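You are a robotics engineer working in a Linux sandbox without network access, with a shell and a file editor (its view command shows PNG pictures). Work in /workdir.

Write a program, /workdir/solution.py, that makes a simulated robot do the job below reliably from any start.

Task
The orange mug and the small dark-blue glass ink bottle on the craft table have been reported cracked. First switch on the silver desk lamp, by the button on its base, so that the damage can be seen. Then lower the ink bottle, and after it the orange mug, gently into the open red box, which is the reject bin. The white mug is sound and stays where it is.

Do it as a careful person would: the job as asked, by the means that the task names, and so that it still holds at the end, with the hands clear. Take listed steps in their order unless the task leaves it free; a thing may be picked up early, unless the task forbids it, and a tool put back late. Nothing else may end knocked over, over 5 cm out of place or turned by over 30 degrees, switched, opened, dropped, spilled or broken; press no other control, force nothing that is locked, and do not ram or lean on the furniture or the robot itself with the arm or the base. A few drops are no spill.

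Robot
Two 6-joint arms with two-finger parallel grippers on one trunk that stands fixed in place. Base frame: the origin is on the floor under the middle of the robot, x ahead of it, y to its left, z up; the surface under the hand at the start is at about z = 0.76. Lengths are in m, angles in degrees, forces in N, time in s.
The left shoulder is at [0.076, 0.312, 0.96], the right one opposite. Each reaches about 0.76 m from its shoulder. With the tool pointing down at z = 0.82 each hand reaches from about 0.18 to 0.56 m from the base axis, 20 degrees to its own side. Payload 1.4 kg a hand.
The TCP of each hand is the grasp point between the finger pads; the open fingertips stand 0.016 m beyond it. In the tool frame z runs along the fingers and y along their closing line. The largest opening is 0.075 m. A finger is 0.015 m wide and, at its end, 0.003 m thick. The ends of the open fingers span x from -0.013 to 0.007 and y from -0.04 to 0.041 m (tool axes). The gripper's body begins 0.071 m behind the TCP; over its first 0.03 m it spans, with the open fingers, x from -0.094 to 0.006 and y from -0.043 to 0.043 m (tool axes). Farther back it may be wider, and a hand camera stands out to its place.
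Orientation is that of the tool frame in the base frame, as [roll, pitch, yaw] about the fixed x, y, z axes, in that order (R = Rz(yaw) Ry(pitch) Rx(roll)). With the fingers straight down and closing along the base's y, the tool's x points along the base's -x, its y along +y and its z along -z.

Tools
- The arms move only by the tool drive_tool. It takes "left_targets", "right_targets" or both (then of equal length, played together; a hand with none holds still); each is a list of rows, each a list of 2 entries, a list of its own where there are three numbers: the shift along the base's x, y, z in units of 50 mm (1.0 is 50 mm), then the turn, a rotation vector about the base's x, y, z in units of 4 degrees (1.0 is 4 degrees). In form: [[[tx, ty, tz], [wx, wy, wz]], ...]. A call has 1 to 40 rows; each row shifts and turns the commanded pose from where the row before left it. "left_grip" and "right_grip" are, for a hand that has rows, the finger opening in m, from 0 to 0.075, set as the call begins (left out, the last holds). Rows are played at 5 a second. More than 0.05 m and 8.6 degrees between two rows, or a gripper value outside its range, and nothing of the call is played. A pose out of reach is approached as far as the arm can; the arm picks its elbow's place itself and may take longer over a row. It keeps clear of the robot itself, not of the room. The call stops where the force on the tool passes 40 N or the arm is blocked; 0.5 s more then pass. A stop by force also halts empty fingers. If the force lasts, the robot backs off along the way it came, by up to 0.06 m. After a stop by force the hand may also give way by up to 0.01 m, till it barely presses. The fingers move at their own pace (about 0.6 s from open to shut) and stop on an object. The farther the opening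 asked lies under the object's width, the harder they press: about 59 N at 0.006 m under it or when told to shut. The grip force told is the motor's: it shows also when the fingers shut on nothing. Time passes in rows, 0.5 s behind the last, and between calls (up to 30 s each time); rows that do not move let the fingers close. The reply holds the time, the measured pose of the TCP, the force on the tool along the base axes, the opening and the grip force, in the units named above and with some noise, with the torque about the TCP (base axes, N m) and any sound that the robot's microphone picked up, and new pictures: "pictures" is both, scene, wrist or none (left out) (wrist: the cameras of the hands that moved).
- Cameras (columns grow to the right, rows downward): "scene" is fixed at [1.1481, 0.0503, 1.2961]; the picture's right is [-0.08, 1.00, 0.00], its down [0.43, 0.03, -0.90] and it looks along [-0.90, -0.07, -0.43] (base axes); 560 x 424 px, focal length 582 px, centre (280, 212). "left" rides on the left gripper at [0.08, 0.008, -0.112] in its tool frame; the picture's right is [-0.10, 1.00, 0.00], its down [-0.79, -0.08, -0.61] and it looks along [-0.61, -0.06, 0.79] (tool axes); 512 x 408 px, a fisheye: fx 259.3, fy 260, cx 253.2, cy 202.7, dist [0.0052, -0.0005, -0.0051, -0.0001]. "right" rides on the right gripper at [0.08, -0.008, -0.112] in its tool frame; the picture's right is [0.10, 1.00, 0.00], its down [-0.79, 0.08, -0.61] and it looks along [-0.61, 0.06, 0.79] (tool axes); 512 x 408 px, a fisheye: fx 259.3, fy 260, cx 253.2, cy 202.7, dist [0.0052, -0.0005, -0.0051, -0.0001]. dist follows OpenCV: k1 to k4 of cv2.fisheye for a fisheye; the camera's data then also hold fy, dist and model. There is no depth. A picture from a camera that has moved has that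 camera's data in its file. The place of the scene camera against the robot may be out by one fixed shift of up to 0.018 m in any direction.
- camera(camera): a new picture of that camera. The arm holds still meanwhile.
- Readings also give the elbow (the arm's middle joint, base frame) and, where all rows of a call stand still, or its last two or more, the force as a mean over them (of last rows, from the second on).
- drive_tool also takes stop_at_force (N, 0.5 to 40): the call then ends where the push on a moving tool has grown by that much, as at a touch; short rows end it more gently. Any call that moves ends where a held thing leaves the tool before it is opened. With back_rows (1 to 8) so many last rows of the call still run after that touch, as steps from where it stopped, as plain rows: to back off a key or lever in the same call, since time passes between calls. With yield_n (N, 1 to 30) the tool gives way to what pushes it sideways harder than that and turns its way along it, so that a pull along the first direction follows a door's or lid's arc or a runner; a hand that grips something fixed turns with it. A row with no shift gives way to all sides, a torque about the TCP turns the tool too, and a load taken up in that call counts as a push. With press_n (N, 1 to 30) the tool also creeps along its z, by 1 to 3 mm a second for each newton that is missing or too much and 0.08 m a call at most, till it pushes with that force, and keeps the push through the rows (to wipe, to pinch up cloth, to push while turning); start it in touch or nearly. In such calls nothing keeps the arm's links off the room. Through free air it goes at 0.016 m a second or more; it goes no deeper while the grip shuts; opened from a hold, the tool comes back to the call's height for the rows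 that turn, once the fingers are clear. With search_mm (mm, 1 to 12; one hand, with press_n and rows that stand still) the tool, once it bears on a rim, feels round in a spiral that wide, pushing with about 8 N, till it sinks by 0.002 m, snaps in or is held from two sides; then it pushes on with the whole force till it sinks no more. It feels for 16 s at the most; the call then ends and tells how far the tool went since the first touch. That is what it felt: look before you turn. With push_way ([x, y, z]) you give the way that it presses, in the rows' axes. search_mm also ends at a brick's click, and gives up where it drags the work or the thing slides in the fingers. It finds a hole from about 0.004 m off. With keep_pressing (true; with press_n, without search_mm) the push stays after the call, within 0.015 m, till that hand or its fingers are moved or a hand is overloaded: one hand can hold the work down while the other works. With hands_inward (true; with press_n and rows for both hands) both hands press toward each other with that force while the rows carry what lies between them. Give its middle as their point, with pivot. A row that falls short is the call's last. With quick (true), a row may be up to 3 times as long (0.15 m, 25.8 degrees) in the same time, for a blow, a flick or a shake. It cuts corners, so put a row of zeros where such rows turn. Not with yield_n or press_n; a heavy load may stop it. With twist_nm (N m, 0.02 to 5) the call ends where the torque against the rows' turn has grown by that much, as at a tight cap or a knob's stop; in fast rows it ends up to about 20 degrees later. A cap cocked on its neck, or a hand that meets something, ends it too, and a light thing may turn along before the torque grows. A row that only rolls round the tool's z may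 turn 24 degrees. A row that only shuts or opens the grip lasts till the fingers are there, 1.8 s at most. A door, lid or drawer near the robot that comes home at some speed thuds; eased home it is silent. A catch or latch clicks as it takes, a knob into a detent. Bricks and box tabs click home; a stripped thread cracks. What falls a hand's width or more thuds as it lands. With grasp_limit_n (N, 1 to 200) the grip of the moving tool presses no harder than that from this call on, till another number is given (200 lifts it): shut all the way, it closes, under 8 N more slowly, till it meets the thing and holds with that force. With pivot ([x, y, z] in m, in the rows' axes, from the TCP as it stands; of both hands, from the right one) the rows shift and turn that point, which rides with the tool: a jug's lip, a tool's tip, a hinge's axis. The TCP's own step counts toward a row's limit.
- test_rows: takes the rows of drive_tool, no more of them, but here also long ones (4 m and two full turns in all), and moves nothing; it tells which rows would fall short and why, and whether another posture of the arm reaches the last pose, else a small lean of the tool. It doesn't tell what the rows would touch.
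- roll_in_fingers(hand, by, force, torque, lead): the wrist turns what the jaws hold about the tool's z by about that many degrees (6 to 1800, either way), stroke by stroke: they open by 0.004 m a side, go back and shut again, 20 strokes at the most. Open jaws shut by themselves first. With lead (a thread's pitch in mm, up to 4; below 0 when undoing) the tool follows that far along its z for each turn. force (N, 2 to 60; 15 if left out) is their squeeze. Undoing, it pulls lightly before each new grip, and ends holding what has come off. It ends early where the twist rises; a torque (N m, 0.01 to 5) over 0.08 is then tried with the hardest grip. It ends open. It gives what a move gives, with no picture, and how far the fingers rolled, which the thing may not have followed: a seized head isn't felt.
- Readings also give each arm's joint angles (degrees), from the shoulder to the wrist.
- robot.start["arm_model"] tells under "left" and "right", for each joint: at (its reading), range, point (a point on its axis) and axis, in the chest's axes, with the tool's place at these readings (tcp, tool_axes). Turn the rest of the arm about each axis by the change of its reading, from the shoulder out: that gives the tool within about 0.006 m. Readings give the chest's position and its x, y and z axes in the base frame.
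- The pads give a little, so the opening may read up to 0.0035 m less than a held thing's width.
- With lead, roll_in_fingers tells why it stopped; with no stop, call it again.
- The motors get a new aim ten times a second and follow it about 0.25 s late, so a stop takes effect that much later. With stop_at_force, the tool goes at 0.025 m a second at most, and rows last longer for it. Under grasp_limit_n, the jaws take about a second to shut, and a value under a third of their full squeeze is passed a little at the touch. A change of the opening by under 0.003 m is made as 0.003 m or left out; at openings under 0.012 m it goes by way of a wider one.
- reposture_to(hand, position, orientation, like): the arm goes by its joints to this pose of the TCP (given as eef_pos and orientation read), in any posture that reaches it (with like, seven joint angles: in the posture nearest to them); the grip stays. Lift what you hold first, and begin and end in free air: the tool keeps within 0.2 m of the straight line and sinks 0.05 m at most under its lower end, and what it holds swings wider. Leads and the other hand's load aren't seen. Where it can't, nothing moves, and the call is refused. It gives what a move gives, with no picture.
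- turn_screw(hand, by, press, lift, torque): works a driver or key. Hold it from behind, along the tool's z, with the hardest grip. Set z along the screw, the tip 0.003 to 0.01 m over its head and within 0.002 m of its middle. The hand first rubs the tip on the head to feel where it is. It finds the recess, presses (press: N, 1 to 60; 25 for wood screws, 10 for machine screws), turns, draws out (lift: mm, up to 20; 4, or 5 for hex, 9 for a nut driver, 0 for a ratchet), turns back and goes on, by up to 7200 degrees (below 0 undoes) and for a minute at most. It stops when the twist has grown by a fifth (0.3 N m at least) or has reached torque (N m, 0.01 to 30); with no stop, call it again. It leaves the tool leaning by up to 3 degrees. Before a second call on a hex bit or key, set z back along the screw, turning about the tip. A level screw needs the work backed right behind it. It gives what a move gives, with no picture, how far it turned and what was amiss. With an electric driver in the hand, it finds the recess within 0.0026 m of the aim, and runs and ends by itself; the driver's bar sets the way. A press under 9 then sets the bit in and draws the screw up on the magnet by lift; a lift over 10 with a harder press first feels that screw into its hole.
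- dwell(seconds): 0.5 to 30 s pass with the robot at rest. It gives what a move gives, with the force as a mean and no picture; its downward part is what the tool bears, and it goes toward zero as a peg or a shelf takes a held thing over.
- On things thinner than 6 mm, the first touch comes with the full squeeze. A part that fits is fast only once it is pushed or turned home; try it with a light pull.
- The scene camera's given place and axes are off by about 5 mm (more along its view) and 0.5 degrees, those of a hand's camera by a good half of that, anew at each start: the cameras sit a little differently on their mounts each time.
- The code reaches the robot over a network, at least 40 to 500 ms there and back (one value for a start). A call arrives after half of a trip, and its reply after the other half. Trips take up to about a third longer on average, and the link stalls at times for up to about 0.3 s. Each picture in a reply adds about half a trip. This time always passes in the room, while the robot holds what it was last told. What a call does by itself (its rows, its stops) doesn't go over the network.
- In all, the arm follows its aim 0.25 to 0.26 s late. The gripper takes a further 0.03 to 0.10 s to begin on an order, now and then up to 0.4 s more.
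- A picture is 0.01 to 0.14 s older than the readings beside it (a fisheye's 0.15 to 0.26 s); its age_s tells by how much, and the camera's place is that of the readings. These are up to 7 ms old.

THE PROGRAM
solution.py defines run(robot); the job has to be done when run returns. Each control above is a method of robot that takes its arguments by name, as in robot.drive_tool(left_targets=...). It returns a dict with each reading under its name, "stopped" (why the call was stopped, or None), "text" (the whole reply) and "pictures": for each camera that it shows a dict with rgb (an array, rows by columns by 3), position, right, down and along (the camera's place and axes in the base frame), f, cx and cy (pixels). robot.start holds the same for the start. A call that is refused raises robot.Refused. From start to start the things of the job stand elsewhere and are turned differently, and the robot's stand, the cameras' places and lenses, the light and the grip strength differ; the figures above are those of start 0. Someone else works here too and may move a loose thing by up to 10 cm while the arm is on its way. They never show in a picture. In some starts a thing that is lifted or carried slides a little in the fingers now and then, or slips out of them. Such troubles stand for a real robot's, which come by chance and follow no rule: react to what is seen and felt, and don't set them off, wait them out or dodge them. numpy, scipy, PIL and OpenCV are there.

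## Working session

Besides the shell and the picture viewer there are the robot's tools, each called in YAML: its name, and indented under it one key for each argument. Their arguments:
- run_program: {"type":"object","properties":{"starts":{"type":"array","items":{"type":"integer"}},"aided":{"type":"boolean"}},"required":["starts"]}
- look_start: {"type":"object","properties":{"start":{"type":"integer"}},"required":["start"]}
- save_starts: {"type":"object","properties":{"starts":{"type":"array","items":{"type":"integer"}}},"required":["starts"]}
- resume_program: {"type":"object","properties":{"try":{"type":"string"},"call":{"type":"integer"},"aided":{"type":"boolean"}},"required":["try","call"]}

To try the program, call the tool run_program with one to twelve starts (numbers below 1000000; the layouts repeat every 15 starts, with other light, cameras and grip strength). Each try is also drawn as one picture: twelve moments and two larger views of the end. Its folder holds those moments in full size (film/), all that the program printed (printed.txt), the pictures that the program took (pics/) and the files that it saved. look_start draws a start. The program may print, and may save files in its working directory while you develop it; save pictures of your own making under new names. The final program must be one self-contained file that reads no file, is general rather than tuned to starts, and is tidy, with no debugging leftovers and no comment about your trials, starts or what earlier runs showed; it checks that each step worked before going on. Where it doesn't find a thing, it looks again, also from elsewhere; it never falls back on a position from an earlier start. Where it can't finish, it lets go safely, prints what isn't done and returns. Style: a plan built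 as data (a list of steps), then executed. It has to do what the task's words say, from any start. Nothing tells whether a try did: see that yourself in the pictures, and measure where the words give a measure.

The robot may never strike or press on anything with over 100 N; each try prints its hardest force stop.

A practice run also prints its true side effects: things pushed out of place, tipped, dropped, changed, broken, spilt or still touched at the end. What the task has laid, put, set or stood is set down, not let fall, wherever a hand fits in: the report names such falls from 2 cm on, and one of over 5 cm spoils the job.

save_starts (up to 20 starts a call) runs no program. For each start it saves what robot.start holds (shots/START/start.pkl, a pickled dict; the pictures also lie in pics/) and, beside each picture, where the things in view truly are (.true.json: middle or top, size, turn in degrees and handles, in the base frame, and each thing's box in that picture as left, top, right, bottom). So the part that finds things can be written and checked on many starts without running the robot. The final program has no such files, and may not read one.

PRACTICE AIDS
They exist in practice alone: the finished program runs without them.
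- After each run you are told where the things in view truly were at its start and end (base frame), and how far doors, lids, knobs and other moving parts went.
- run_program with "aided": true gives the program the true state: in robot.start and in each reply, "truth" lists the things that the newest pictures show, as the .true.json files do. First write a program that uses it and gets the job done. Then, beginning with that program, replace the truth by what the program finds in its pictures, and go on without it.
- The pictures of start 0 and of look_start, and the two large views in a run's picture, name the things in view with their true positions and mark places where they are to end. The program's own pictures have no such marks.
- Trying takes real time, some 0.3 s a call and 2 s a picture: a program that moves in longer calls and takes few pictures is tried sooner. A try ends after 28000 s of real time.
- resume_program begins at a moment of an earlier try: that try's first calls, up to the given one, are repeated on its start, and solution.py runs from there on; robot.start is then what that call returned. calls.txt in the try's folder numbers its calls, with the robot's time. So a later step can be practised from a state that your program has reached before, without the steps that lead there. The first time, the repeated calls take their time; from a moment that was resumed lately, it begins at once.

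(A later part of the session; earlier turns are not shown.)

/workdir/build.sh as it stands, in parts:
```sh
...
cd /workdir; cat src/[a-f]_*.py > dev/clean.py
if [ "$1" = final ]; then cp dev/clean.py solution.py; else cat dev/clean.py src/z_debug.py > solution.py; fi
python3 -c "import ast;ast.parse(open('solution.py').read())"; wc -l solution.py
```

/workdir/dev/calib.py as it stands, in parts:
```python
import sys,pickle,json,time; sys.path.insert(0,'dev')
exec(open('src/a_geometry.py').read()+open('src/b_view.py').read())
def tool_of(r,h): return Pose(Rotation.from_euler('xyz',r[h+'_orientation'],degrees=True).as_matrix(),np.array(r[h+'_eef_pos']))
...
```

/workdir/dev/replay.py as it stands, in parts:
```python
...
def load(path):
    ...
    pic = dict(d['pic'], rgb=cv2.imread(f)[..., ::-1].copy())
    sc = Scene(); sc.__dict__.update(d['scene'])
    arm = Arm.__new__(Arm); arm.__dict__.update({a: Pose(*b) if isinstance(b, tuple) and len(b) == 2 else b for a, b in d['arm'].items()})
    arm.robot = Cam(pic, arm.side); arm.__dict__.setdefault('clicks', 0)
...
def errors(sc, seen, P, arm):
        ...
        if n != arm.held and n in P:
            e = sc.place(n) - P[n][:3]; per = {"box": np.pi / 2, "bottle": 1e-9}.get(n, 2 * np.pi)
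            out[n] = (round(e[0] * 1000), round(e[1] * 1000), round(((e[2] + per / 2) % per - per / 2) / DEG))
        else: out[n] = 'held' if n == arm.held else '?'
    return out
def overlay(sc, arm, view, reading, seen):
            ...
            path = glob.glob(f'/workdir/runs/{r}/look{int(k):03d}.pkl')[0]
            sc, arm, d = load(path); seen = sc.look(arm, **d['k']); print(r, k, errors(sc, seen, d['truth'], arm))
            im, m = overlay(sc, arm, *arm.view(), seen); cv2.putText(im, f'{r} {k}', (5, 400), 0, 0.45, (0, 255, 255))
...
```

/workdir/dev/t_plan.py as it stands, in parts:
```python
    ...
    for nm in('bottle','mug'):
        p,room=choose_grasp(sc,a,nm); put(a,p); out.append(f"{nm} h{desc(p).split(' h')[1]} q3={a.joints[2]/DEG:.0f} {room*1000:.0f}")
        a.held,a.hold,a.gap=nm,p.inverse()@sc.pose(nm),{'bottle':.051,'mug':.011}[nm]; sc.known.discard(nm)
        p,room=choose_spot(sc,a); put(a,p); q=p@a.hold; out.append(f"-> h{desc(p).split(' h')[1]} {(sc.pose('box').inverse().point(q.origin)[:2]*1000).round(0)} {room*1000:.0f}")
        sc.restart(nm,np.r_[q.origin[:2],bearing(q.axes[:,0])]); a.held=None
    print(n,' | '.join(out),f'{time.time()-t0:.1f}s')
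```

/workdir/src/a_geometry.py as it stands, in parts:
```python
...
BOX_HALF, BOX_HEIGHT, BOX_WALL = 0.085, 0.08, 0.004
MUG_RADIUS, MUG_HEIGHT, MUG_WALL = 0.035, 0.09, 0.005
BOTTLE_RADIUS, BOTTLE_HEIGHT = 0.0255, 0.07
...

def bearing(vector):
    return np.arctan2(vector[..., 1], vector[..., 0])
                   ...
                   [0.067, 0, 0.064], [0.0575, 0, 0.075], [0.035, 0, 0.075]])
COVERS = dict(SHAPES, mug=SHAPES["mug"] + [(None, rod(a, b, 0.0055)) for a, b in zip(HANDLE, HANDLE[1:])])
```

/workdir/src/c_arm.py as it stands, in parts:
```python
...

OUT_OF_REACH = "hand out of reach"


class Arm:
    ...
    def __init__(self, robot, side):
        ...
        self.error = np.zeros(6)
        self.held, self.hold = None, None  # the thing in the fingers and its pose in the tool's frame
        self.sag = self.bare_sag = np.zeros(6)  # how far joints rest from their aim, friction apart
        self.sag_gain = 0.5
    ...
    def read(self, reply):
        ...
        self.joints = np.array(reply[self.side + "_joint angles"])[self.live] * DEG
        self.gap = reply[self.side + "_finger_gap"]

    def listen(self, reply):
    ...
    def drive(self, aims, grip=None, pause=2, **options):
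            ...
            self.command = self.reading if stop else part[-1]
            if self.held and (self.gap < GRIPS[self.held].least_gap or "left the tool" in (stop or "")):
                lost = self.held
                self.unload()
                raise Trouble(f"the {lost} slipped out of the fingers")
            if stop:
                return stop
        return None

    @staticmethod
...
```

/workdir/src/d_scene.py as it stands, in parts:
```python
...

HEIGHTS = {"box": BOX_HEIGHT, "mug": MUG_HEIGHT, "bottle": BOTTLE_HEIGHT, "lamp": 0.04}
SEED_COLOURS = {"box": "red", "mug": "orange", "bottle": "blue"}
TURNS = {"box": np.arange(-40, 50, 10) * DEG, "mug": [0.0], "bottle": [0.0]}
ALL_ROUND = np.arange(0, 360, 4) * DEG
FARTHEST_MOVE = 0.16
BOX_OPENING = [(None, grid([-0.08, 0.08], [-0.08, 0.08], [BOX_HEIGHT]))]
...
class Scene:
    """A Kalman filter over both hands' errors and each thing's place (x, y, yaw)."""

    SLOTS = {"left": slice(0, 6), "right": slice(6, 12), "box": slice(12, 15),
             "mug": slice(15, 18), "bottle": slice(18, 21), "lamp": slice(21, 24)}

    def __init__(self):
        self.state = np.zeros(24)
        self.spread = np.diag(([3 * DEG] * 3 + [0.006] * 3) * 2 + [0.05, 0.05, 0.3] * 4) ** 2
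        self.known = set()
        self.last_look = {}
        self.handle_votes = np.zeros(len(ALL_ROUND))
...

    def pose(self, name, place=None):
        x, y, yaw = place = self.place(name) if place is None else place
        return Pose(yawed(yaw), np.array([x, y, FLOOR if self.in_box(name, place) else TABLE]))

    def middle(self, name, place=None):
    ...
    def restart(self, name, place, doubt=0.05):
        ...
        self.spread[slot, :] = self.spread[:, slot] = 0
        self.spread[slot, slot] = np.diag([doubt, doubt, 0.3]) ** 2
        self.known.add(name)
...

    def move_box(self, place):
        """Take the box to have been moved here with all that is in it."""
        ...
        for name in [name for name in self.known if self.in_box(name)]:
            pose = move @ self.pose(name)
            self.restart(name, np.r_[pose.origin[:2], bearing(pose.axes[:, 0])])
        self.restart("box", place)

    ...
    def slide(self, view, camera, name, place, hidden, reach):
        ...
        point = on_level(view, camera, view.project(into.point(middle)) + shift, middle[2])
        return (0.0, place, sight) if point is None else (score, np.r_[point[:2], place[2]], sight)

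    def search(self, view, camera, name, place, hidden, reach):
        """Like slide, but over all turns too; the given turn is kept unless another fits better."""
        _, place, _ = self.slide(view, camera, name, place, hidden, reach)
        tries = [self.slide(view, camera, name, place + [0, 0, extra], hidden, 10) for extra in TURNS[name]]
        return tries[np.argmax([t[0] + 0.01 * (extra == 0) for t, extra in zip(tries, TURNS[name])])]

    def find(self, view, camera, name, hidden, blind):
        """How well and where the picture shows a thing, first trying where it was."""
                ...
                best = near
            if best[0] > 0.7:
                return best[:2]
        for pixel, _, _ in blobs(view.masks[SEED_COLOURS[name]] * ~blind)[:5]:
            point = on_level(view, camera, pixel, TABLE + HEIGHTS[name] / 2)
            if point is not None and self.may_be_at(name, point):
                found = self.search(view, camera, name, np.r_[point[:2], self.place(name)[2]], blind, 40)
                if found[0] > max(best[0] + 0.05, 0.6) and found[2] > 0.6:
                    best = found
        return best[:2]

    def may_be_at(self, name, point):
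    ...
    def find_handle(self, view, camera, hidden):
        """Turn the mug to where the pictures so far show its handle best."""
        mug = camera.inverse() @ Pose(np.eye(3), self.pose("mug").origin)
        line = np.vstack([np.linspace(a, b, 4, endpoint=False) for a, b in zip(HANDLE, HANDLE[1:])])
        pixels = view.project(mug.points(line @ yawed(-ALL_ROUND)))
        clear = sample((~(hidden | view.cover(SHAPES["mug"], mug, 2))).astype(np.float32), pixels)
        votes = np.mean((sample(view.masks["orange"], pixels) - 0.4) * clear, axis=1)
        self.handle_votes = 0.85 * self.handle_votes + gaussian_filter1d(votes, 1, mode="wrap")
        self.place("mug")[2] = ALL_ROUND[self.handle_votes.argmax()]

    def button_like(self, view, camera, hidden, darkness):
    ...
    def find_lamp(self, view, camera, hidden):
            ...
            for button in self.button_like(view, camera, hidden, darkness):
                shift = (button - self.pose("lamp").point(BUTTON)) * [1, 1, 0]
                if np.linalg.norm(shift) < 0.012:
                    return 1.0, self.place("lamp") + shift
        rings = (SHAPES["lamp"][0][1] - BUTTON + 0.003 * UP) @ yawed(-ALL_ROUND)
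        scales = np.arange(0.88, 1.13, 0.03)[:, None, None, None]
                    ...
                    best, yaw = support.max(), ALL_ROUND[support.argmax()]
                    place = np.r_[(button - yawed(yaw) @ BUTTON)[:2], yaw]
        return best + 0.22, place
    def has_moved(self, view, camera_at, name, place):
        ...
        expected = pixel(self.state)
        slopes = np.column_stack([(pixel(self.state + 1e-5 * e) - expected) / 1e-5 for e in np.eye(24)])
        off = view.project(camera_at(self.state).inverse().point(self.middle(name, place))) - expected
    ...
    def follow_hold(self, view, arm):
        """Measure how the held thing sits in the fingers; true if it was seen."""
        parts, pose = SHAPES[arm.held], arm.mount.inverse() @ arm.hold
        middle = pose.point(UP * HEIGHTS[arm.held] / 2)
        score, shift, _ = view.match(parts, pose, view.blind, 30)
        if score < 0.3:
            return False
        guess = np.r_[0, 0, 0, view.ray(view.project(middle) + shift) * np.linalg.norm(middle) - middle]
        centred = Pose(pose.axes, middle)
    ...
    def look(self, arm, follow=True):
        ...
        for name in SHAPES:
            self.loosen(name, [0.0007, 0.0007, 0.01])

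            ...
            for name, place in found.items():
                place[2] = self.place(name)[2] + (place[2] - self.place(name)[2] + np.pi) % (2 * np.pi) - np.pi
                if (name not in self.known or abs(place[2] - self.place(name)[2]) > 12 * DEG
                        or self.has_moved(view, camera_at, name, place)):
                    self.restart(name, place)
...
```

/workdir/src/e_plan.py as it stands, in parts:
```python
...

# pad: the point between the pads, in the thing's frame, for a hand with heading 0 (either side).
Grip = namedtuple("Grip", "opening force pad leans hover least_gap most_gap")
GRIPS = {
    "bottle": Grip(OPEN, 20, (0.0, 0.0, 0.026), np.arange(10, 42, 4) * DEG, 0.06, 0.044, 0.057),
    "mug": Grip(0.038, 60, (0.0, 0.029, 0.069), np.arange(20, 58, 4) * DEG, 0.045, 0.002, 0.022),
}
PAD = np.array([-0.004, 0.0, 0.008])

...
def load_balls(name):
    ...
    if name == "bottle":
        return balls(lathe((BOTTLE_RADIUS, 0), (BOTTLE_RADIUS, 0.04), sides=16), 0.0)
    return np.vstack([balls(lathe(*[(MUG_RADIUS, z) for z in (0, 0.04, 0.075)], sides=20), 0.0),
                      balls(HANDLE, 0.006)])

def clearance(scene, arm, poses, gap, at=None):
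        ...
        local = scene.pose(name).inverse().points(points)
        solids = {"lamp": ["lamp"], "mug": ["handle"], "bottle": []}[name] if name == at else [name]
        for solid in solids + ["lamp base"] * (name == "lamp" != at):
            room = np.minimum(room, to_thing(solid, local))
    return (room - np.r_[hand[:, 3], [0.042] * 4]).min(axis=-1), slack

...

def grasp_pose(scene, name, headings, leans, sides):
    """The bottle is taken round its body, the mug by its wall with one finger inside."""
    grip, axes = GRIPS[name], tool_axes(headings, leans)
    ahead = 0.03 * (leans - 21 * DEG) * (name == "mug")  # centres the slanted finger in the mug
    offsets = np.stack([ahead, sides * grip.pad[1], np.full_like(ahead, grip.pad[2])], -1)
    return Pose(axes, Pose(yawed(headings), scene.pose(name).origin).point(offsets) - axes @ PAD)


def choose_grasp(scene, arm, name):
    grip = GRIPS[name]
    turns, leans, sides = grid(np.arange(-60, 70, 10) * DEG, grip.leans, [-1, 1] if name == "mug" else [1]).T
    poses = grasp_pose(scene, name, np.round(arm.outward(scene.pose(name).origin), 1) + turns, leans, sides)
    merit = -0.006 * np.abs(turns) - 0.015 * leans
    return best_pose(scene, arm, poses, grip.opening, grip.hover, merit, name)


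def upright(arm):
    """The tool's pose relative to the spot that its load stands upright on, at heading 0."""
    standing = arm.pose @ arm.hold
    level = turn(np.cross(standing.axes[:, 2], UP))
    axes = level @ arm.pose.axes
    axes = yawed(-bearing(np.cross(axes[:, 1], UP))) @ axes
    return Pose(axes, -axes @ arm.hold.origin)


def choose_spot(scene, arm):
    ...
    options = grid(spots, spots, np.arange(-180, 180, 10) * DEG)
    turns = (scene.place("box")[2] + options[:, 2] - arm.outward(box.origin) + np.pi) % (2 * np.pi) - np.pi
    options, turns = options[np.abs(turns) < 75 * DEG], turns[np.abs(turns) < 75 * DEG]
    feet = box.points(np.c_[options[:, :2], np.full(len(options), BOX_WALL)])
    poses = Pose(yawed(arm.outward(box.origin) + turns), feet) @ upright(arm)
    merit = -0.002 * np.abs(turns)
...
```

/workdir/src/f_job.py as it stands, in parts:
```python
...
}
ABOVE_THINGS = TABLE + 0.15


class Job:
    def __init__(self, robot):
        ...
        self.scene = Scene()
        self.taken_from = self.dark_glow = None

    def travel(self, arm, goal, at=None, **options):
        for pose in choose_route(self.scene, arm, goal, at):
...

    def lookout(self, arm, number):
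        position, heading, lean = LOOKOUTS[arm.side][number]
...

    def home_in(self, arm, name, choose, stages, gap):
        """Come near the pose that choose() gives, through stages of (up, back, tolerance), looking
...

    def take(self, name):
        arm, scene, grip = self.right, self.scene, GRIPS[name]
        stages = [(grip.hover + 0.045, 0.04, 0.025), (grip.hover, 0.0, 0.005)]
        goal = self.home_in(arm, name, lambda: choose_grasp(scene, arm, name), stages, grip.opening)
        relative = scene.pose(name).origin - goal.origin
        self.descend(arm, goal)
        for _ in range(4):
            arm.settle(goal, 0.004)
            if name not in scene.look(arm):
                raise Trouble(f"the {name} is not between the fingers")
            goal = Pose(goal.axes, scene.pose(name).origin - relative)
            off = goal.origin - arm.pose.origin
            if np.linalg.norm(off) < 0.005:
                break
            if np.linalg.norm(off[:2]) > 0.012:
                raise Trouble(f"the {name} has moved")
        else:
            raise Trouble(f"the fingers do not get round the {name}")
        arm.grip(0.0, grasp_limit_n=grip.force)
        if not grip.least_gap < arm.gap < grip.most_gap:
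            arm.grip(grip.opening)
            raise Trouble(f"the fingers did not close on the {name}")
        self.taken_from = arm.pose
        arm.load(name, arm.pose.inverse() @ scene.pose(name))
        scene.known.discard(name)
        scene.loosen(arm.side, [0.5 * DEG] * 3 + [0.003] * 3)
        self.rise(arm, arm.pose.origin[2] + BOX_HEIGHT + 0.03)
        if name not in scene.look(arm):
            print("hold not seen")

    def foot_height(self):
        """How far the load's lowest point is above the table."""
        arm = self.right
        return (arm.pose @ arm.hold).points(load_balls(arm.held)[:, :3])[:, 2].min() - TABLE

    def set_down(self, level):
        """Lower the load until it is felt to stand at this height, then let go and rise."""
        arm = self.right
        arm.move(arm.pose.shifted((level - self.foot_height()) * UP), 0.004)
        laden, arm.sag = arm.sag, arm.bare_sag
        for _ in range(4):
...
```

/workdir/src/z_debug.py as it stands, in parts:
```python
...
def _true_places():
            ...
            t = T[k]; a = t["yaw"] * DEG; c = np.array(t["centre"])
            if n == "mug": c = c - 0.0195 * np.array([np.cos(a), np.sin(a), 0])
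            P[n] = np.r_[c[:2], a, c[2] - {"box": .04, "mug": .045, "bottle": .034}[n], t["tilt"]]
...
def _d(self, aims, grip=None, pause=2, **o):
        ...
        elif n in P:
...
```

```bash
cd /workdir; cp -r src dev/src_v1; python3 - <<'EOF'
def edit(p, *pairs):
    s=open(p).read()
    for a,b in pairs:
        assert s.count(a)==1,(p,a,s.count(a))
        s=s.replace(a,b)
    open(p,'w').write(s)

edit('src/a_geometry.py',
 ("MUG_RADIUS, MUG_HEIGHT, MUG_WALL = 0.035, 0.09, 0.005","MUG_RADIUS, MUG_HEIGHT = 0.035, 0.09"),
 ('''COVERS = dict(SHAPES, mug=SHAPES["mug"] + [(None, rod(a, b, 0.0055)) for a, b in zip(HANDLE, HANDLE[1:])])
''','''COVERS = dict(SHAPES, mug=SHAPES["mug"] + [(None, rod(a, b, 0.0055)) for a, b in zip(HANDLE, HANDLE[1:])])
HEIGHTS = {"box": BOX_HEIGHT, "mug": MUG_HEIGHT, "bottle": BOTTLE_HEIGHT, "lamp": 0.04}

# The pose of a thing that lies on its side, over the spot below its middle; a handle rests on the table.
LYING = {name: Pose(turn([0, 90 * DEG, 0]) @ yawed(65 * DEG), np.array([-HEIGHTS[name] / 2, 0, radius]))
         for name, radius in (("bottle", BOTTLE_RADIUS), ("mug", 0.034))}
STANDING = Pose(np.eye(3), np.zeros(3))
'''))

edit('src/c_arm.py',
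 ('''        self.held, self.hold = None, None  # the thing in the fingers and its pose in the tool's frame
''','''        self.held, self.hold = None, None  # the thing in the fingers and its pose in the tool's frame
'''),
 ('''        self.gap = reply[self.side + "_finger_gap"]
''','''        self.gap, self.squeeze = reply[self.side + "_finger_gap"], reply[self.side + "_grasp_force"]
'''),
 ('''            if self.held and (self.gap < GRIPS[self.held].least_gap or "left the tool" in (stop or "")):
                lost = self.held
                self.unload()
                raise Trouble(f"the {lost} slipped out of the fingers")
            if stop:
                return stop
        return None
''','''            if self.held and (self.gap < EMPTY_GAP[self.held] or self.squeeze < 4 or "left the tool" in (stop or "")):
                self.report_slip()
            if stop:
                return stop
        return None

    def report_slip(self):
        """The load has moved in the fingers: let them close up, and tell whether they still have it."""
        name, self.held = self.held, None
        for _ in range(4):
            gap = self.gap
            self.drive([], pause=4)
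            if abs(self.gap - gap) < 0.001:
                break
        if self.gap > EMPTY_GAP[name] and self.squeeze > 4:
            self.held = name
            raise Trouble(f"the {name} slid in the fingers")
        self.unload()
        raise Trouble(f"the {name} slipped out of the fingers")
'''),
 ('''OUT_OF_REACH = "hand out of reach"
''','''OUT_OF_REACH = "hand out of reach"
EMPTY_GAP = {"bottle": 0.02, "mug": 0.002}  # under its thinnest part
'''))

edit('src/d_scene.py',
 ('''HEIGHTS = {"box": BOX_HEIGHT, "mug": MUG_HEIGHT, "bottle": BOTTLE_HEIGHT, "lamp": 0.04}
''',''),
 ('''TURNS = {"box": np.arange(-40, 50, 10) * DEG, "mug": [0.0], "bottle": [0.0]}
''','''TURNS = {"box": np.arange(-40, 50, 10) * DEG, "mug": [0.0], "bottle": [0.0]}
LYING_TURNS = {"mug": np.arange(-90, 90, 15) * DEG, "bottle": np.arange(-180, 180, 15) * DEG}
'''),
 ('''    """A Kalman filter over both hands' errors and each thing's place (x, y, yaw)."""

    SLOTS = {"left": slice(0, 6), "right": slice(6, 12), "box": slice(12, 15),
             "mug": slice(15, 18), "bottle": slice(18, 21), "lamp": slice(21, 24)}

    def __init__(self):
        self.state = np.zeros(24)
        self.spread = np.diag(([3 * DEG] * 3 + [0.006] * 3) * 2 + [0.05, 0.05, 0.3] * 4) ** 2
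        self.known = set()
''','''    """A Kalman filter over both hands' errors and each thing's place. A place is x, y, yaw and
    whether the thing lies on its side (0 or 1, which the filter leaves as it is)."""

    SLOTS = {"left": slice(0, 6), "right": slice(6, 12), "box": slice(12, 16),
             "mug": slice(16, 20), "bottle": slice(20, 24), "lamp": slice(24, 28)}

    def __init__(self):
        self.state = np.zeros(28)
        self.spread = np.diag(([3 * DEG] * 3 + [0.006] * 3) * 2 + [0.05, 0.05, 0.3, 0.1] * 4) ** 2
        self.known = set()
        self.may_lie = set()
'''),
 ('''    def pose(self, name, place=None):
        x, y, yaw = place = self.place(name) if place is None else place
        return Pose(yawed(yaw), np.array([x, y, FLOOR if self.in_box(name, place) else TABLE]))
''','''    def lies(self, name, place=None):
        return bool((self.place(name) if place is None else place)[3] > 0.5)

    def posture(self, name, place=None):
        return LYING[name] if self.lies(name, place) else STANDING

    def spot(self, name, place=None):
        """The level frame on the surface below a thing."""
        x, y, yaw, _ = place = self.place(name) if place is None else place
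        return Pose(yawed(yaw), np.array([x, y, FLOOR if self.in_box(name, place) else TABLE]))

    def pose(self, name, place=None):
        return self.spot(name, place) @ self.posture(name, place)
'''),
 ('''np.diag([doubt, doubt, 0.3]) ** 2''','''np.diag([doubt, doubt, 0.3, 0.1]) ** 2'''),
 ('''    def move_box(self, place):''','''    def put(self, name, spot, doubt=0.05):
        self.restart(name, np.r_[spot.origin[:2], bearing(spot.axes[:, 0]), self.lies(name)], doubt)

    def move_box(self, place):'''),
 ('''            pose = move @ self.pose(name)
            self.restart(name, np.r_[pose.origin[:2], bearing(pose.axes[:, 0])])
''','''            self.put(name, move @ self.spot(name))
'''),
 ('''(score, np.r_[point[:2], place[2]], sight)''','''(score, np.r_[point[:2], place[2:]], sight)'''),
 ('''        _, place, _ = self.slide(view, camera, name, place, hidden, reach)
        tries = [self.slide(view, camera, name, place + [0, 0, extra], hidden, 10) for extra in TURNS[name]]
        return tries[np.argmax([t[0] + 0.01 * (extra == 0) for t, extra in zip(tries, TURNS[name])])]
''','''        _, place, _ = self.slide(view, camera, name, place, hidden, reach)
        turns, reach = (LYING_TURNS[name], reach) if self.lies(name, place) else (TURNS[name], 10)
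        tries = [self.slide(view, camera, name, place + [0, 0, extra, 0], hidden, reach) for extra in turns]
        return tries[np.argmax([t[0] + 0.01 * (extra == 0) for t, extra in zip(tries, turns)])]
'''),
 ('''            if best[0] > 0.7:
                return best[:2]
        for pixel, _, _ in blobs(view.masks[SEED_COLOURS[name]] * ~blind)[:5]:
            point = on_level(view, camera, pixel, TABLE + HEIGHTS[name] / 2)
            if point is not None and self.may_be_at(name, point):
                found = self.search(view, camera, name, np.r_[point[:2], self.place(name)[2]], blind, 40)
                if found[0] > max(best[0] + 0.05, 0.6) and found[2] > 0.6:
                    best = found
        return best[:2]
''','''            if best[0] > 0.7 and name not in self.may_lie:
                return best[:2]
        for pixel, _, _ in blobs(view.masks[SEED_COLOURS[name]] * ~blind)[:5]:
            point = on_level(view, camera, pixel, TABLE + HEIGHTS[name] / 2)
            if point is not None and self.may_be_at(name, point):
                for lying in range(1 + (name in self.may_lie)):
                    found = self.search(view, camera, name, np.r_[point[:2], self.place(name)[2], lying], blind, 40)
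                    if found[0] > max(best[0] + 0.05, 0.6) and found[2] > 0.6:
                        best = found
        return best[:2]
'''),
 ('''        mug = camera.inverse() @ Pose(np.eye(3), self.pose("mug").origin)
        line = np.vstack([np.linspace(a, b, 4, endpoint=False) for a, b in zip(HANDLE, HANDLE[1:])])
        pixels = view.project(mug.points(line @ yawed(-ALL_ROUND)))
        clear = sample((~(hidden | view.cover(SHAPES["mug"], mug, 2))).astype(np.float32), pixels)
        votes = np.mean((sample(view.masks["orange"], pixels) - 0.4) * clear, axis=1)
        self.handle_votes = 0.85 * self.handle_votes + gaussian_filter1d(votes, 1, mode="wrap")
        self.place("mug")[2] = ALL_ROUND[self.handle_votes.argmax()]
''','''        into, place = camera.inverse(), self.place("mug")
        line = np.vstack([np.linspace(a, b, 4, endpoint=False) for a, b in zip(HANDLE, HANDLE[1:])])
        lines = self.posture("mug").points(line) @ yawed(-ALL_ROUND) + self.spot("mug").origin
        pixels = view.project(into.points(lines))
        clear = sample((~(hidden | view.cover(SHAPES["mug"], into @ self.pose("mug"), 2))).astype(np.float32), pixels)
        votes = np.mean((sample(view.masks["orange"], pixels) - 0.4) * clear, axis=1)
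        self.handle_votes = 0.85 * self.handle_votes + gaussian_filter1d(votes, 1, mode="wrap")
        if self.lies("mug"):
            ends = place[2] + np.array([0, np.pi])
            place[2] = ends[np.interp(ends, ALL_ROUND, self.handle_votes, period=2 * np.pi).argmax()]
        else:
            place[2] = ALL_ROUND[self.handle_votes.argmax()]
'''),
 ('''                shift = (button - self.pose("lamp").point(BUTTON)) * [1, 1, 0]
                if np.linalg.norm(shift) < 0.012:
                    return 1.0, self.place("lamp") + shift
''','''                shift = (button - self.pose("lamp").point(BUTTON))[:2]
                if np.linalg.norm(shift) < 0.012:
                    return 1.0, self.place("lamp") + np.r_[shift, 0, 0]
'''),
 ('''place = np.r_[(button - yawed(yaw) @ BUTTON)[:2], yaw]''','''place = np.r_[(button - yawed(yaw) @ BUTTON)[:2], yaw, 0]'''),
 ('''for e in np.eye(24)])''','''for e in np.eye(28)])'''),
 ('''        parts, pose = SHAPES[arm.held], arm.mount.inverse() @ arm.hold
        middle = pose.point(UP * HEIGHTS[arm.held] / 2)
        score, shift, _ = view.match(parts, pose, view.blind, 30)
        if score < 0.3:
            return False
''','''        parts, drops = SHAPES[arm.held], np.arange(0, 0.04, 0.012)
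        poses = [arm.mount.inverse() @ arm.hold.shifted(-drop * UP @ arm.pose.axes) for drop in drops]
        matches = [view.match(parts, pose, view.blind, 30) for pose in poses]
        best = np.argmax([match[0] for match in matches] - 2 * drops)
        pose, (score, shift, _) = poses[best], matches[best]
        if score < 0.3:
            return False
        middle = pose.point(UP * HEIGHTS[arm.held] / 2)
'''),
 ('''[0.0007, 0.0007, 0.01])''','''[0.0007, 0.0007, 0.01, 0])'''),
 ('''                if (name not in self.known or abs(place[2] - self.place(name)[2]) > 12 * DEG
''','''                if (name not in self.known or np.abs(place[2:] - self.place(name)[2:]).max() > 12 * DEG
'''),
)

edit('src/e_plan.py',
 ('''# pad: the point between the pads, in the thing's frame, for a hand with heading 0 (either side).
Grip = namedtuple("Grip", "opening force pad leans hover least_gap most_gap")
GRIPS = {
    "bottle": Grip(OPEN, 20, (0.0, 0.0, 0.026), np.arange(10, 42, 4) * DEG, 0.06, 0.044, 0.057),
    "mug": Grip(0.038, 60, (0.0, 0.029, 0.069), np.arange(20, 58, 4) * DEG, 0.045, 0.002, 0.022),
}
''','''# The ways to take a thing that stands or lies, best first. The pads close on a point that is `along`
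# the thing's x, `aside` of it along the closing line, and at a height. Headings count from the thing's
# x if it lies, else from the way the arm reaches. `gaps` bound the opening of a good hold.
Grip = namedtuple("Grip", "opening along aside height headings leans hover gaps")
ROUND, STEEP, SLANTED = np.arange(-60, 70, 10) * DEG, np.arange(10, 42, 4) * DEG, np.arange(20, 58, 4) * DEG
GRIPS = {
    ("bottle", False): [Grip(OPEN, 0, 0, 0.026, ROUND, STEEP, 0.06, (0.044, 0.057)),
                        Grip(0.063, 0, 0, 0.026, ROUND * 2, STEEP, 0.06, (0.044, 0.057))],
    ("bottle", True): [Grip(0.066, -0.011, 0, 0.018, [0, np.pi], STEEP, 0.055, (0.044, 0.057)),
                       Grip(OPEN, 0, 0, 0.025, [np.pi / 2, -np.pi / 2], STEEP, 0.05, (0.062, 0.073))],
    ("mug", False): [Grip(0.038, 0, 0.029, 0.069, ROUND, SLANTED, 0.045, (0.002, 0.022))],
    ("mug", True): [Grip(OPEN, 0, 0, 0.034, [0, np.pi], STEEP, 0.055, (0.06, 0.073))],
}
SQUEEZE = {"bottle": 20, "mug": 60}
'''),
 ('''        return balls(lathe((BOTTLE_RADIUS, 0), (BOTTLE_RADIUS, 0.04), sides=16), 0.0)
    return np.vstack([balls(lathe(*[(MUG_RADIUS, z) for z in (0, 0.04, 0.075)], sides=20), 0.0),
''','''        return balls(lathe((BOTTLE_RADIUS, 0), (BOTTLE_RADIUS, 0.04), (0.0155, BOTTLE_HEIGHT), sides=16), 0.0)
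    return np.vstack([balls(lathe(*[(MUG_RADIUS, z) for z in (0, 0.04, 0.07, MUG_HEIGHT)], sides=20), 0.0),
'''),
 ('''        solids = {"lamp": ["lamp"], "mug": ["handle"], "bottle": []}[name] if name == at else [name]
        for solid in solids + ["lamp base"] * (name == "lamp" != at):
            room = np.minimum(room, to_thing(solid, local))
''','''        solids = {"lamp": ["lamp", "lamp base"]}.get(name, [name])
        if name == at:
            solids = {"lamp": ["lamp"], "mug": ["handle"] * (not scene.lies(name))}.get(name, [])
        for solid in solids:
            room = np.minimum(room, to_thing(solid, local))
'''),
 ('''def grasp_pose(scene, name, headings, leans, sides):
    """The bottle is taken round its body, the mug by its wall with one finger inside."""
    grip, axes = GRIPS[name], tool_axes(headings, leans)
    ahead = 0.03 * (leans - 21 * DEG) * (name == "mug")  # centres the slanted finger in the mug
    offsets = np.stack([ahead, sides * grip.pad[1], np.full_like(ahead, grip.pad[2])], -1)
    return Pose(axes, Pose(yawed(headings), scene.pose(name).origin).point(offsets) - axes @ PAD)


def choose_grasp(scene, arm, name):
    grip = GRIPS[name]
    turns, leans, sides = grid(np.arange(-60, 70, 10) * DEG, grip.leans, [-1, 1] if name == "mug" else [1]).T
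    poses = grasp_pose(scene, name, np.round(arm.outward(scene.pose(name).origin), 1) + turns, leans, sides)
    merit = -0.006 * np.abs(turns) - 0.015 * leans
    return best_pose(scene, arm, poses, grip.opening, grip.hover, merit, name)


def upright(arm):
    """The tool's pose relative to the spot that its load stands upright on, at heading 0."""
    standing = arm.pose @ arm.hold
    level = turn(np.cross(standing.axes[:, 2], UP))
    axes = level @ arm.pose.axes
    axes = yawed(-bearing(np.cross(axes[:, 1], UP))) @ axes
    return Pose(axes, -axes @ arm.hold.origin)
''','''def choose_grasp(scene, arm, name, grip):
    if grip not in GRIPS[name, scene.lies(name)]:
        raise Trouble(f"the {name} is another way up than it seemed")
    middle = scene.spot(name).point([grip.along, 0, grip.height])
    outward = np.round(arm.outward(middle), 1)
    headings, leans, asides = grid(grip.headings, grip.leans, np.unique([-grip.aside, grip.aside])).T
    headings = headings + (scene.place(name)[2] if scene.lies(name) else outward)
    ahead = 0.03 * (leans - 21 * DEG) * (asides != 0)  # centres a slanted finger inside the mug
    axes = tool_axes(headings, leans)
    poses = Pose(axes, Pose(yawed(headings), middle).point(np.c_[ahead, asides, 0 * ahead]) - axes @ PAD)
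    merit = -0.006 * np.abs(wrapped(headings - outward)) - 0.015 * leans
    return best_pose(scene, arm, poses, grip.opening, grip.hover, merit, name)


def choose_grip(scene, arm, name):
    """The first way to take a thing that leaves the hand room, else the one with the most; and its room."""
    grips = GRIPS[name, scene.lies(name)]
    rooms = [choose_grasp(scene, arm, name, grip)[1] for grip in grips]
    best = np.argmax(np.minimum(rooms, 0.004))
    return grips[best], rooms[best]


def load_spot(scene, arm):
    """The frame that the load would rest on, in the tool's frame."""
    return arm.hold @ scene.posture(arm.held).inverse()


def levelled(scene, arm):
    """The tool's pose, at heading 0, relative to the spot that its load rests level on."""
    spot = load_spot(scene, arm)
    axes = turn(np.cross((arm.pose @ spot).axes[:, 2], UP)) @ arm.pose.axes
    axes = yawed(-bearing(np.cross(axes[:, 1], UP))) @ axes
    return Pose(axes, -axes @ spot.origin)
'''),
 ('''    turns = (scene.place("box")[2] + options[:, 2] - arm.outward(box.origin) + np.pi) % (2 * np.pi) - np.pi
''','''    turns = wrapped(scene.place("box")[2] + options[:, 2] - arm.outward(box.origin))
'''),
 ('''feet) @ upright(arm)''','''feet) @ levelled(scene, arm)'''),
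)
edit('src/a_geometry.py',('''def bearing(vector):''','''def wrapped(angle):
    return (angle + np.pi) % (2 * np.pi) - np.pi


def bearing(vector):'''))
edit('src/d_scene.py',('''self.place(name)[2] + (place[2] - self.place(name)[2] + np.pi) % (2 * np.pi) - np.pi''','''self.place(name)[2] + wrapped(place[2] - self.place(name)[2])'''))
EOF
grep -n "grip not in" src/e_plan.py
```

```text
128:    if grip not in GRIPS[name, scene.lies(name)]:
```

```bash
cd /workdir; cat > dev/ed.py <<'EOF'
def edit(p, *pairs):
    s=open(p).read()
    for a,b in pairs:
        assert s.count(a)==1,(p,a,s.count(a))
        s=s.replace(a,b)
    open(p,'w').write(s)
def between(p, a, b, new):
    s=open(p).read(); i=s.index(a); j=s.index(b,i) if b else len(s)
    open(p,'w').write(s[:i]+new+s[j:])
EOF
python3 - <<'EOF'
import sys; sys.path.insert(0,'dev')
from ed import *
edit('src/e_plan.py',('''    if grip not in GRIPS[name, scene.lies(name)]:
        raise Trouble(f"the {name} is another way up than it seemed")
''',''))
p='src/f_job.py'
edit(p,('''ABOVE_THINGS = TABLE + 0.15
''','''BOX_LOOKOUTS = [(0, 0.05), (40, 0.03), (-40, 0.03), (0, 0.1)]  # turn, and distance short of the middle
ABOVE_THINGS = TABLE + 0.15
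CARRY_HEIGHT = BOX_HEIGHT + 0.03
'''),
("        self.taken_from = self.dark_glow = None\n","        self.taken_from = self.dark_glow = None\n        self.lowered = set()\n"))
between(p,"    def lookout(self, arm, number):","    def home_in(",'''    def lookouts(self, arm):
        return [Pose(tool_axes(heading * DEG, lean * DEG), np.array(position))
                for position, heading, lean in LOOKOUTS[arm.side]]

    def box_lookouts(self):
        middle = self.scene.spot("box").origin
        heading = self.right.outward(middle)
        return [Pose(tool_axes(heading + turned * DEG, 14 * DEG), middle + 0.22 * UP - back * yawed(heading)[:, 0])
                for turned, back in BOX_LOOKOUTS]

    def look_from(self, arm, pose):
        self.rise(arm)
        self.travel(arm, pose, grip=None if arm.held else OPEN)
        return self.scene.look(arm)

    def seek(self, names):
        """Look from one place after another until these things have been seen."""
        for arm, missing in ((self.right, set(names) - {"lamp"}), (self.left, set(names) & {"lamp"})):
            poses = self.lookouts(arm)
            if arm is self.right and "box" in self.scene.known:
                poses[2:2] = self.box_lookouts()
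            for pose in poses:
                if missing:
                    missing -= self.look_from(arm, pose)
            if missing:
                raise Trouble("cannot find the " + " or the ".join(sorted(missing)))

    def survey(self):
        uncalibrated = [arm for arm in (self.left, self.right) if not arm.calibrate_mount()]
        seen = set()
        for arm, number in ((self.right, 0), (self.right, 1), (self.left, 0)):
            seen |= self.look_from(arm, self.lookouts(arm)[number])
            if arm in uncalibrated and arm.calibrate_mount():
                uncalibrated.remove(arm)
        self.seek(set(SHAPES) - seen)

''')
between(p,"    def take(self, name):",None,'''    def take(self, name):
        arm, scene = self.right, self.scene
        grip, lies = choose_grip(scene, arm, name)[0], scene.lies(name)

        def choose():
            if scene.lies(name) != lies:
                raise Trouble(f"the {name} is another way up than it seemed")
            return choose_grasp(scene, arm, name, grip)

        stages = [(grip.hover + 0.045, 0.04, 0.025), (grip.hover, 0.0, 0.005)]
        goal = self.home_in(arm, name, choose, stages, grip.opening)
        relative = scene.spot(name).origin - goal.origin
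        self.descend(arm, goal)
        for _ in range(4):
            arm.settle(goal, 0.004)
            if name not in scene.look(arm) or scene.lies(name) != lies:
                raise Trouble(f"the {name} is not between the fingers")
            goal = Pose(goal.axes, scene.spot(name).origin - relative)
            off = goal.origin - arm.pose.origin
            if np.linalg.norm(off) < 0.005:
                break
            if np.linalg.norm(off[:2]) > 0.012:
                raise Trouble(f"the {name} has moved")
        else:
            raise Trouble(f"the fingers do not get round the {name}")
        arm.grip(0.0, grasp_limit_n=SQUEEZE[name])
        if not grip.gaps[0] < arm.gap < grip.gaps[1]:
            arm.grip(grip.opening)
            raise Trouble(f"the fingers did not close on the {name}")
        self.taken_from = arm.pose
        arm.load(name, arm.pose.inverse() @ scene.pose(name))
        scene.known.discard(name)
        scene.loosen(arm.side, [0.5 * DEG] * 3 + [0.003] * 3)
        self.lift()
        scene.look(arm)

    def foot_height(self):
        """How far the load's lowest point is above the table."""
        arm = self.right
        return (arm.pose @ arm.hold).points(load_balls(arm.held)[:, :3])[:, 2].min() - TABLE

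    def lift(self):
        self.rise(self.right, self.right.pose.origin[2] - self.foot_height() + CARRY_HEIGHT)

    def set_down(self, level):
        """Lower the load until it is felt to rest at this height, then let go and rise."""
        arm = self.right
        spot = load_spot(self.scene, arm)
        arm.move(arm.pose.shifted((level - self.foot_height()) * UP), 0.004)
        laden, arm.sag = arm.sag, arm.bare_sag
        for _ in range(4):
            if arm.push(spot.origin, 2.5) < 0.003:
                break
        if self.foot_height() > level + 0.012:
            arm.sag = laden
            raise Trouble(f"something is in the way of the {arm.held}")
        arm.push(spot.origin, 0)
        self.scene.put(arm.held, arm.pose @ spot, 0.01)
        gap = release_gap(arm)
        arm.unload()
        arm.grip(gap)
        self.rise(arm)

    def lower_into_box(self):
        arm, scene = self.right, self.scene
        stages = [(BOX_HEIGHT + 0.04, 0.03, 0.025), (BOX_HEIGHT + 0.015, 0.0, 0.005)]
        goal = self.home_in(arm, "box", lambda: choose_spot(scene, arm), stages, None)
        box = scene.pose("box")
        self.descend(arm, goal.shifted(0.018 * UP))
        arm.settle(goal.shifted(0.018 * UP), 0.005)
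        if "box" in scene.look(arm, follow=False) and np.linalg.norm(scene.pose("box").origin - box.origin) > 0.012:
            raise Trouble("the box has moved")
        self.set_down(BOX_WALL)

    def inspect_box(self, names):
        """Look into the box from above until these things have been seen in it."""
        missing = set(names)
        for number in range(len(BOX_LOOKOUTS)):
            if missing:
                missing -= set(filter(self.scene.in_box, self.look_from(self.right, self.box_lookouts()[number])))
        if missing:
            raise Trouble("not seen in the box: the " + " and the ".join(sorted(missing)))

    def put_in_box(self, name):
        arm, scene = self.right, self.scene
        if not scene.in_box(name):
            self.lowered.discard(name)
        if name not in self.lowered:
            if scene.in_box(name) and choose_grip(scene, arm, name)[1] < 0.001:
                print(f"The {name} has fallen into the box where the fingers cannot get at it.")
            else:
                if not arm.held:
                    self.take(name)
                self.lower_into_box()
            self.lowered.add(name)
        self.inspect_box(self.lowered)

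    def clear_hands(self):
        self.rise(self.right)
        self.travel(self.right, self.lookouts(self.right)[0])

    def recover(self, names):
        """After trouble: get clear and look at the things anew. They may have fallen over."""
        arm, scene = self.right, self.scene
        scene.may_lie |= (set(names) | self.lowered) & set(LYING)
        self.rise(self.left)
        seen = set()
        if arm.held:
            self.lift()
            seen = scene.look(arm) | {arm.held}
            self.lift()
        self.seek(set(names) - seen)

    def let_go(self):
        """Set the load down where it was taken from."""
        arm = self.right
        if arm.held:
            self.lift()
            self.travel(arm, Pose(self.taken_from.axes, np.r_[self.taken_from.origin[:2], arm.pose.origin[2]]))
            arm.move(arm.pose.shifted((0.02 - self.foot_height()) * UP))
            self.set_down(0.0)


Step = namedtuple("Step", "task action arguments needs")
PLAN = [
    Step("find the things on the table", Job.survey, (), ()),
    Step("switch on the desk lamp", Job.switch_on_lamp, (), ("lamp",)),
    Step("take the left hand clear", Job.park_left, (), ()),
    Step("lower the ink bottle into the red box", Job.put_in_box, ("bottle",), ("bottle", "box")),
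    Step("lower the orange mug into the red box", Job.put_in_box, ("mug",), ("mug", "box")),
    Step("take the right hand clear", Job.clear_hands, (), ()),
]
TRIES = 7


def run(robot):
    job = Job(robot)
    for number, step in enumerate(PLAN):
        for attempt in range(TRIES):
            try:
                if attempt:
                    job.recover(step.needs)
                step.action(job, *step.arguments)
                print("Done:", step.task)
                break
            except (Trouble, robot.Refused) as trouble:
                print(f"Trouble ({step.task}): {trouble}")
        else:
            print("Not done:", "; ".join(s.task for s in PLAN[number:]))
            try:
                job.let_go()
            except (Trouble, robot.Refused) as trouble:
                print(f"Trouble (let go): {trouble}")
            return
''')
EOF
./build.sh; cat dev/seq.py dev/t_met.py dev/fake.py
```

```text
1444 solution.py
# replays a run's looks in sequence, carrying the handle votes; prints errors
from replay import *
import time
for r in sys.argv[1:]:
  for run in sorted(glob.glob(f'/workdir/runs/{r}')):
    votes = None; print('==', run)
    for path in sorted(glob.glob(run + '/look*.pkl')):
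        sc, arm, d = load(path)
        if votes is not None: sc.handle_votes = votes
        t = time.time(); seen = sc.look(arm, **d['k']); votes = sc.handle_votes
        print(path[-7:-4], arm.side[0], arm.held or '', *[f'{k}{v}' for k, v in errors(sc, seen, d['truth'], arm).items()], '%.1f' % (time.time() - t))
import sys
from replay import *
_fit=View.fit; _edges=View.edges; _find=Scene.find; _fl=Scene.find_lamp; _s=Scene.search
def fit(s,*a,**k):
    r=_fit(s,*a,**k); print('   met',np.round(r[2],2), E[-len(r[2]):]); return r
E=[]
def edges(s,*a):
    r=_edges(s,*a); E.append((len(r[0]),r[3])); return r
def find(s,v,c,n,*a):
    r=_find(s,v,c,n,*a); print('   find',n,r); return r
def fl(s,*a):
    r=_fl(s,*a); print('   lamp',r); return r
def se(s,v,c,n,*a):
    r=_s(s,v,c,n,*a); print('      search',n,'%.2f'%r[0],r[1].round(3),'%.2f'%r[2]); return r
View.fit,View.edges,Scene.find,Scene.find_lamp,Scene.search=fit,edges,find,fl,se
for a in sys.argv[1:]:
    r,ks=a.split(':')
    for k in ks.split(','):
        sc,arm,d=load(glob.glob(f'/workdir/runs/{r}/look{int(k):03d}.pkl')[0]); print(r,k); seen=sc.look(arm,**d['k']); print(errors(sc,seen,d['truth'],arm))
import sys,pickle,numpy as np
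sys.path.insert(0,'/workdir/dev')
from clean import *
class Fake:
    class Refused(Exception): pass
    def __init__(s,n): s.start=pickle.load(open(f'/workdir/shots/{n}/start.pkl','rb'))
    def camera(s,camera): return {'pictures':{camera:s.start['pictures'][camera]}}
def true_scene(n):
    from common import truth
    T=truth(n); sc=Scene()
    for nm,k in(("box","open gift box"),("mug","gift mug"),("bottle","blue ink bottle")):
        t=T[k]; a=t['yaw']*DEG; c=np.array(t['centre'])
        if nm=='mug': c=c-0.0195*np.array([np.cos(a),np.sin(a),0])
        sc.restart(nm,np.r_[c[:2],a])
    a=T['desk lamp']['yaw']*DEG+np.arctan2(-0.03,0.047); b=np.array(T['desk lamp switch']['centre']); sc.restart('lamp',np.r_[(b-yawed(a)@BUTTON)[:2],a]); return sc
def desc(p): return f"{p.origin.round(3)} h{bearing(np.cross(p.axes[:,1],UP))/DEG:.0f} l{np.arccos(-p.axes[2,2])/DEG:.0f}"
def put(arm,p): arm.joints=arm.solve(p,30)[0]; arm.reading=arm.command=p
```

```bash
cd /workdir; python3 - <<'EOF'
import sys; sys.path.insert(0,'dev')
from ed import *
edit('src/c_arm.py',('''        for _ in range(4):
            gap = self.gap
            self.drive([], pause=4)
            if abs(self.gap - gap) < 0.001:
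                break
        if self.gap > EMPTY_GAP[name] and self.squeeze > 4:
''','''        for _ in range(8):
            gap = self.gap
            self.drive([], pause=3)
            if self.gap < EMPTY_GAP[name] or (abs(self.gap - gap) < 0.001 and self.squeeze > 4):
                break
        if self.gap >= EMPTY_GAP[name]:
'''))
edit('dev/replay.py',('''    sc = Scene(); sc.__dict__.update(d['scene'])
''','''    sc = Scene(); fresh = sc.state, sc.spread; sc.__dict__.update(d['scene'])
    if len(sc.state) == 24:
        ix = np.array([k for k in range(28) if k < 12 or k % 4 != 3])
        fresh[0][ix] = sc.state; fresh[1][np.ix_(ix, ix)] = sc.spread; sc.state, sc.spread = fresh
'''),
('''            e = sc.place(n) - P[n][:3]; per = {"box": np.pi / 2, "bottle": 1e-9}.get(n, 2 * np.pi)
            out[n] = (round(e[0] * 1000), round(e[1] * 1000), round(((e[2] + per / 2) % per - per / 2) / DEG))
        else: out[n] = 'held' if n == arm.held else '?'
''','''            e = sc.place(n)[:3] - P[n][:3]; per = {"box": np.pi / 2, "bottle": 1e-9}.get(n, 2 * np.pi)
            out[n] = (round(e[0] * 1000), round(e[1] * 1000), round(((e[2] + per / 2) % per - per / 2) / DEG)) + (('LIES', round(sc.place(n)[2] / DEG)) if sc.lies(n) else ())
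        else: out[n] = 'held' if n == arm.held else tuple((sc.place(n) * [1000, 1000, 1 / DEG, 1]).round().astype(int).tolist())
'''),
("seen = sc.look(arm, **d['k']); print(r, k,","sc.may_lie |= {'bottle', 'mug'} if '-l' in sys.argv else set(); seen = sc.look(arm, **d['k']); print(r, k,"))
edit('dev/fake.py',("sc.restart(nm,np.r_[c[:2],a])","sc.restart(nm,np.r_[c[:2],a,0])"),("[:2],a]); return sc","[:2],a,0]); return sc"),("s.start['pictures'][camera]}}","s.start['pictures'][camera]},'text':''}"))
edit('dev/t_met.py',("print(r,k); seen=","print(r,k); sc.may_lie|={'bottle','mug'} if '-l' in sys.argv else set(); seen="),("for a in sys.argv[1:]:","for a in [a for a in sys.argv[1:] if a[0]!='-']:"))
edit('dev/t_plan.py',("p,room=choose_grasp(sc,a,nm)","p,room=choose_grasp(sc,a,nm,choose_grip(sc,a,nm)[0])"),("bearing(q.axes[:,0])])","bearing(q.axes[:,0]),0])"))
edit('src/z_debug.py',('''            e = self.place(n) - P[n][:3];''','''            e = self.place(n)[:3] - P[n][:3];'''),
('''+ (f"TILT{P[n][4]}" if P[n][4] > 3 else ""))''','''+ (f"TILT{P[n][4]}" if P[n][4] > 3 else "") + (f"LIES{(self.place(n)[:3] * [1000, 1000, 1 / DEG]).round(0)}" if self.lies(n) else ""))'''),
('''[1000, 1000, 1 / DEG]).round(0)}")
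    for''','''[1000, 1000, 1 / DEG, 1]).round(0)}")
    for'''),
('''gap {self.gap} F''','''gap {self.gap} sq {self.squeeze} F'''),
('''            if n == "mug": c = c''','''            if n == "mug" and t["tilt"] < 45: c = c'''))
EOF
./build.sh; cd dev; python3 t_plan.py | cut -c1-200 | head -8; python3 replay.py 012_start9:35,37,39,42,44,46,48,50,52 -l -n; grep -h "truly\|TILT" ../runs/012_start9/printed.txt | head -3 | cut -c1-200; python3 -c "
import pickle;print(pickle.load(open('../runs/012_start9/look058.pkl','rb'))['truth'])"
```

```text
1444 solution.py
0 press [0.448 0.232 0.8  ] h-41 l40 21 via 1 | bottle h-4 l14 q3=56 20 | -> h-7 l14 [35. -7.] 19 | mug h34 l36 q3=55 17 | -> h-7 l36 [-35. -35.] 11 0.9s
1 press [0.397 0.181 0.8  ] h-37 l40 22 via 1 | bottle h36 l14 q3=90 20 | -> h-4 l14 [35. -7.] 19 | mug h40 l20 q3=50 18 | -> h-34 l20 [-35. -35.] 11 0.8s
2 press [0.347 0.132 0.8  ] h-39 l40 22 via 2 | bottle h16 l14 q3=112 20 | -> h37 l14 [ 14. -42.] 13 | mug h34 l20 q3=85 18 | -> h7 l20 [-28.  28.] 17 1.4s
3 press [0.398 0.232 0.8  ] h-41 l40 21 via 2 | bottle h52 l10 q3=69 28 | -> h3 l10 [-35.   7.] 17 | mug h34 l20 q3=62 29 | -> h23 l20 [35. -7.] 11 1.3s
4 press [0.448 0.232 0.8  ] h-41 l40 21 via 1 | bottle h36 l14 q3=60 20 | -> h43 l14 [-35.   7.] 19 | mug h30 l36 q3=49 14 | -> h3 l36 [35. 35.] 11 0.8s
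5 press [0.347 0.132 0.8  ] h-39 l40 22 via 2 | bottle h96 l14 q3=110 20 | -> h93 l14 [  7. -35.] 19 | mug h34 l20 q3=85 18 | -> h23 l20 [-28.  35.] 11 1.3s
6 press [0.447 0.131 0.8  ] h-33 l40 20 via 1 | bottle h34 l14 q3=89 21 | -> h22 l14 [ 7. 35.] 19 | mug h29 l24 q3=54 18 | -> h-18 l24 [ 35. -35.] 11 0.8s
7 press [0.497 0.181 0.8  ] h-37 l40 22 via 1 | bottle h34 l14 q3=57 21 | -> h55 l14 [35. -7.] 19 | mug h24 l40 q3=51 13 | -> h15 l40 [-35. -28.] 11 0.8s
012_start9 35 {'bottle': (1, -1, 0, 'LIES', -157), 'box': (6, -1, 1), 'mug': (4, 1, 0)}
012_start9 37 {'bottle': (-31, -20, 0, 'LIES', 16), 'box': (6, 0, 1), 'mug': (4, 1, 0)}
012_start9 39 {'bottle': (1, 0, 0, 'LIES', -157), 'box': (5, -1, 1)}
012_start9 42 {'bottle': (1, 0, 0, 'LIES', -157), 'box': (5, -1, 1)}
012_start9 44 {'bottle': (-32, -19, 0, 'LIES', 14), 'box': (6, -1, 1), 'mug': (4, 1, 0)}
012_start9 46 {'bottle': (1, 0, 0, 'LIES', -157), 'box': (5, 0, 1)}
012_start9 48 {'bottle': (1, 0, 0, 'LIES', -157), 'box': (5, -1, 1)}
012_start9 50 {'bottle': (-22, -20, 0), 'box': (5, -1, 1), 'mug': (5, 1, 0)}
012_start9 52 {'bottle': (1, 0, 0, 'LIES', -157), 'box': (4, -1, 1)}
#37   LOOK r err [ 0.2  1.8 -2.4] [ 2. -3. -1.] bottle(-22,-20,0)TILT91.0 box(6,-0,1) mug(4,1,0) 0.2s
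#44   LOOK r err [ 0.3  1.8 -2.6] [ 2. -3. -1.] bottle(-22,-21,-0)TILT91.0 box(5,-0,1) mug(5,1,0) 0.2s
#50   LOOK r err [ 0.4  1.7 -2.6] [ 2. -4. -1.] bottle(-22,-20,-0)TILT91.0 box(5,-1,1) mug(5,1,0) 0.2s
{'box': array([ 0.423     , -0.184     , -0.36651914,  0.76      ,  0.        ]), 'mug': array([0.4895, 0.03  , 0.    , 0.76  , 0.    ]), 'bottle': array([ 3.0700000e-01, -1.3000000e-02, -1.1693706e+00,  7.5100000e-01,
        9.1000000e+01]), 'lamp': array([0.45020364, 0.14687001, 2.57348792, 0.76      , 0.        ])}
```

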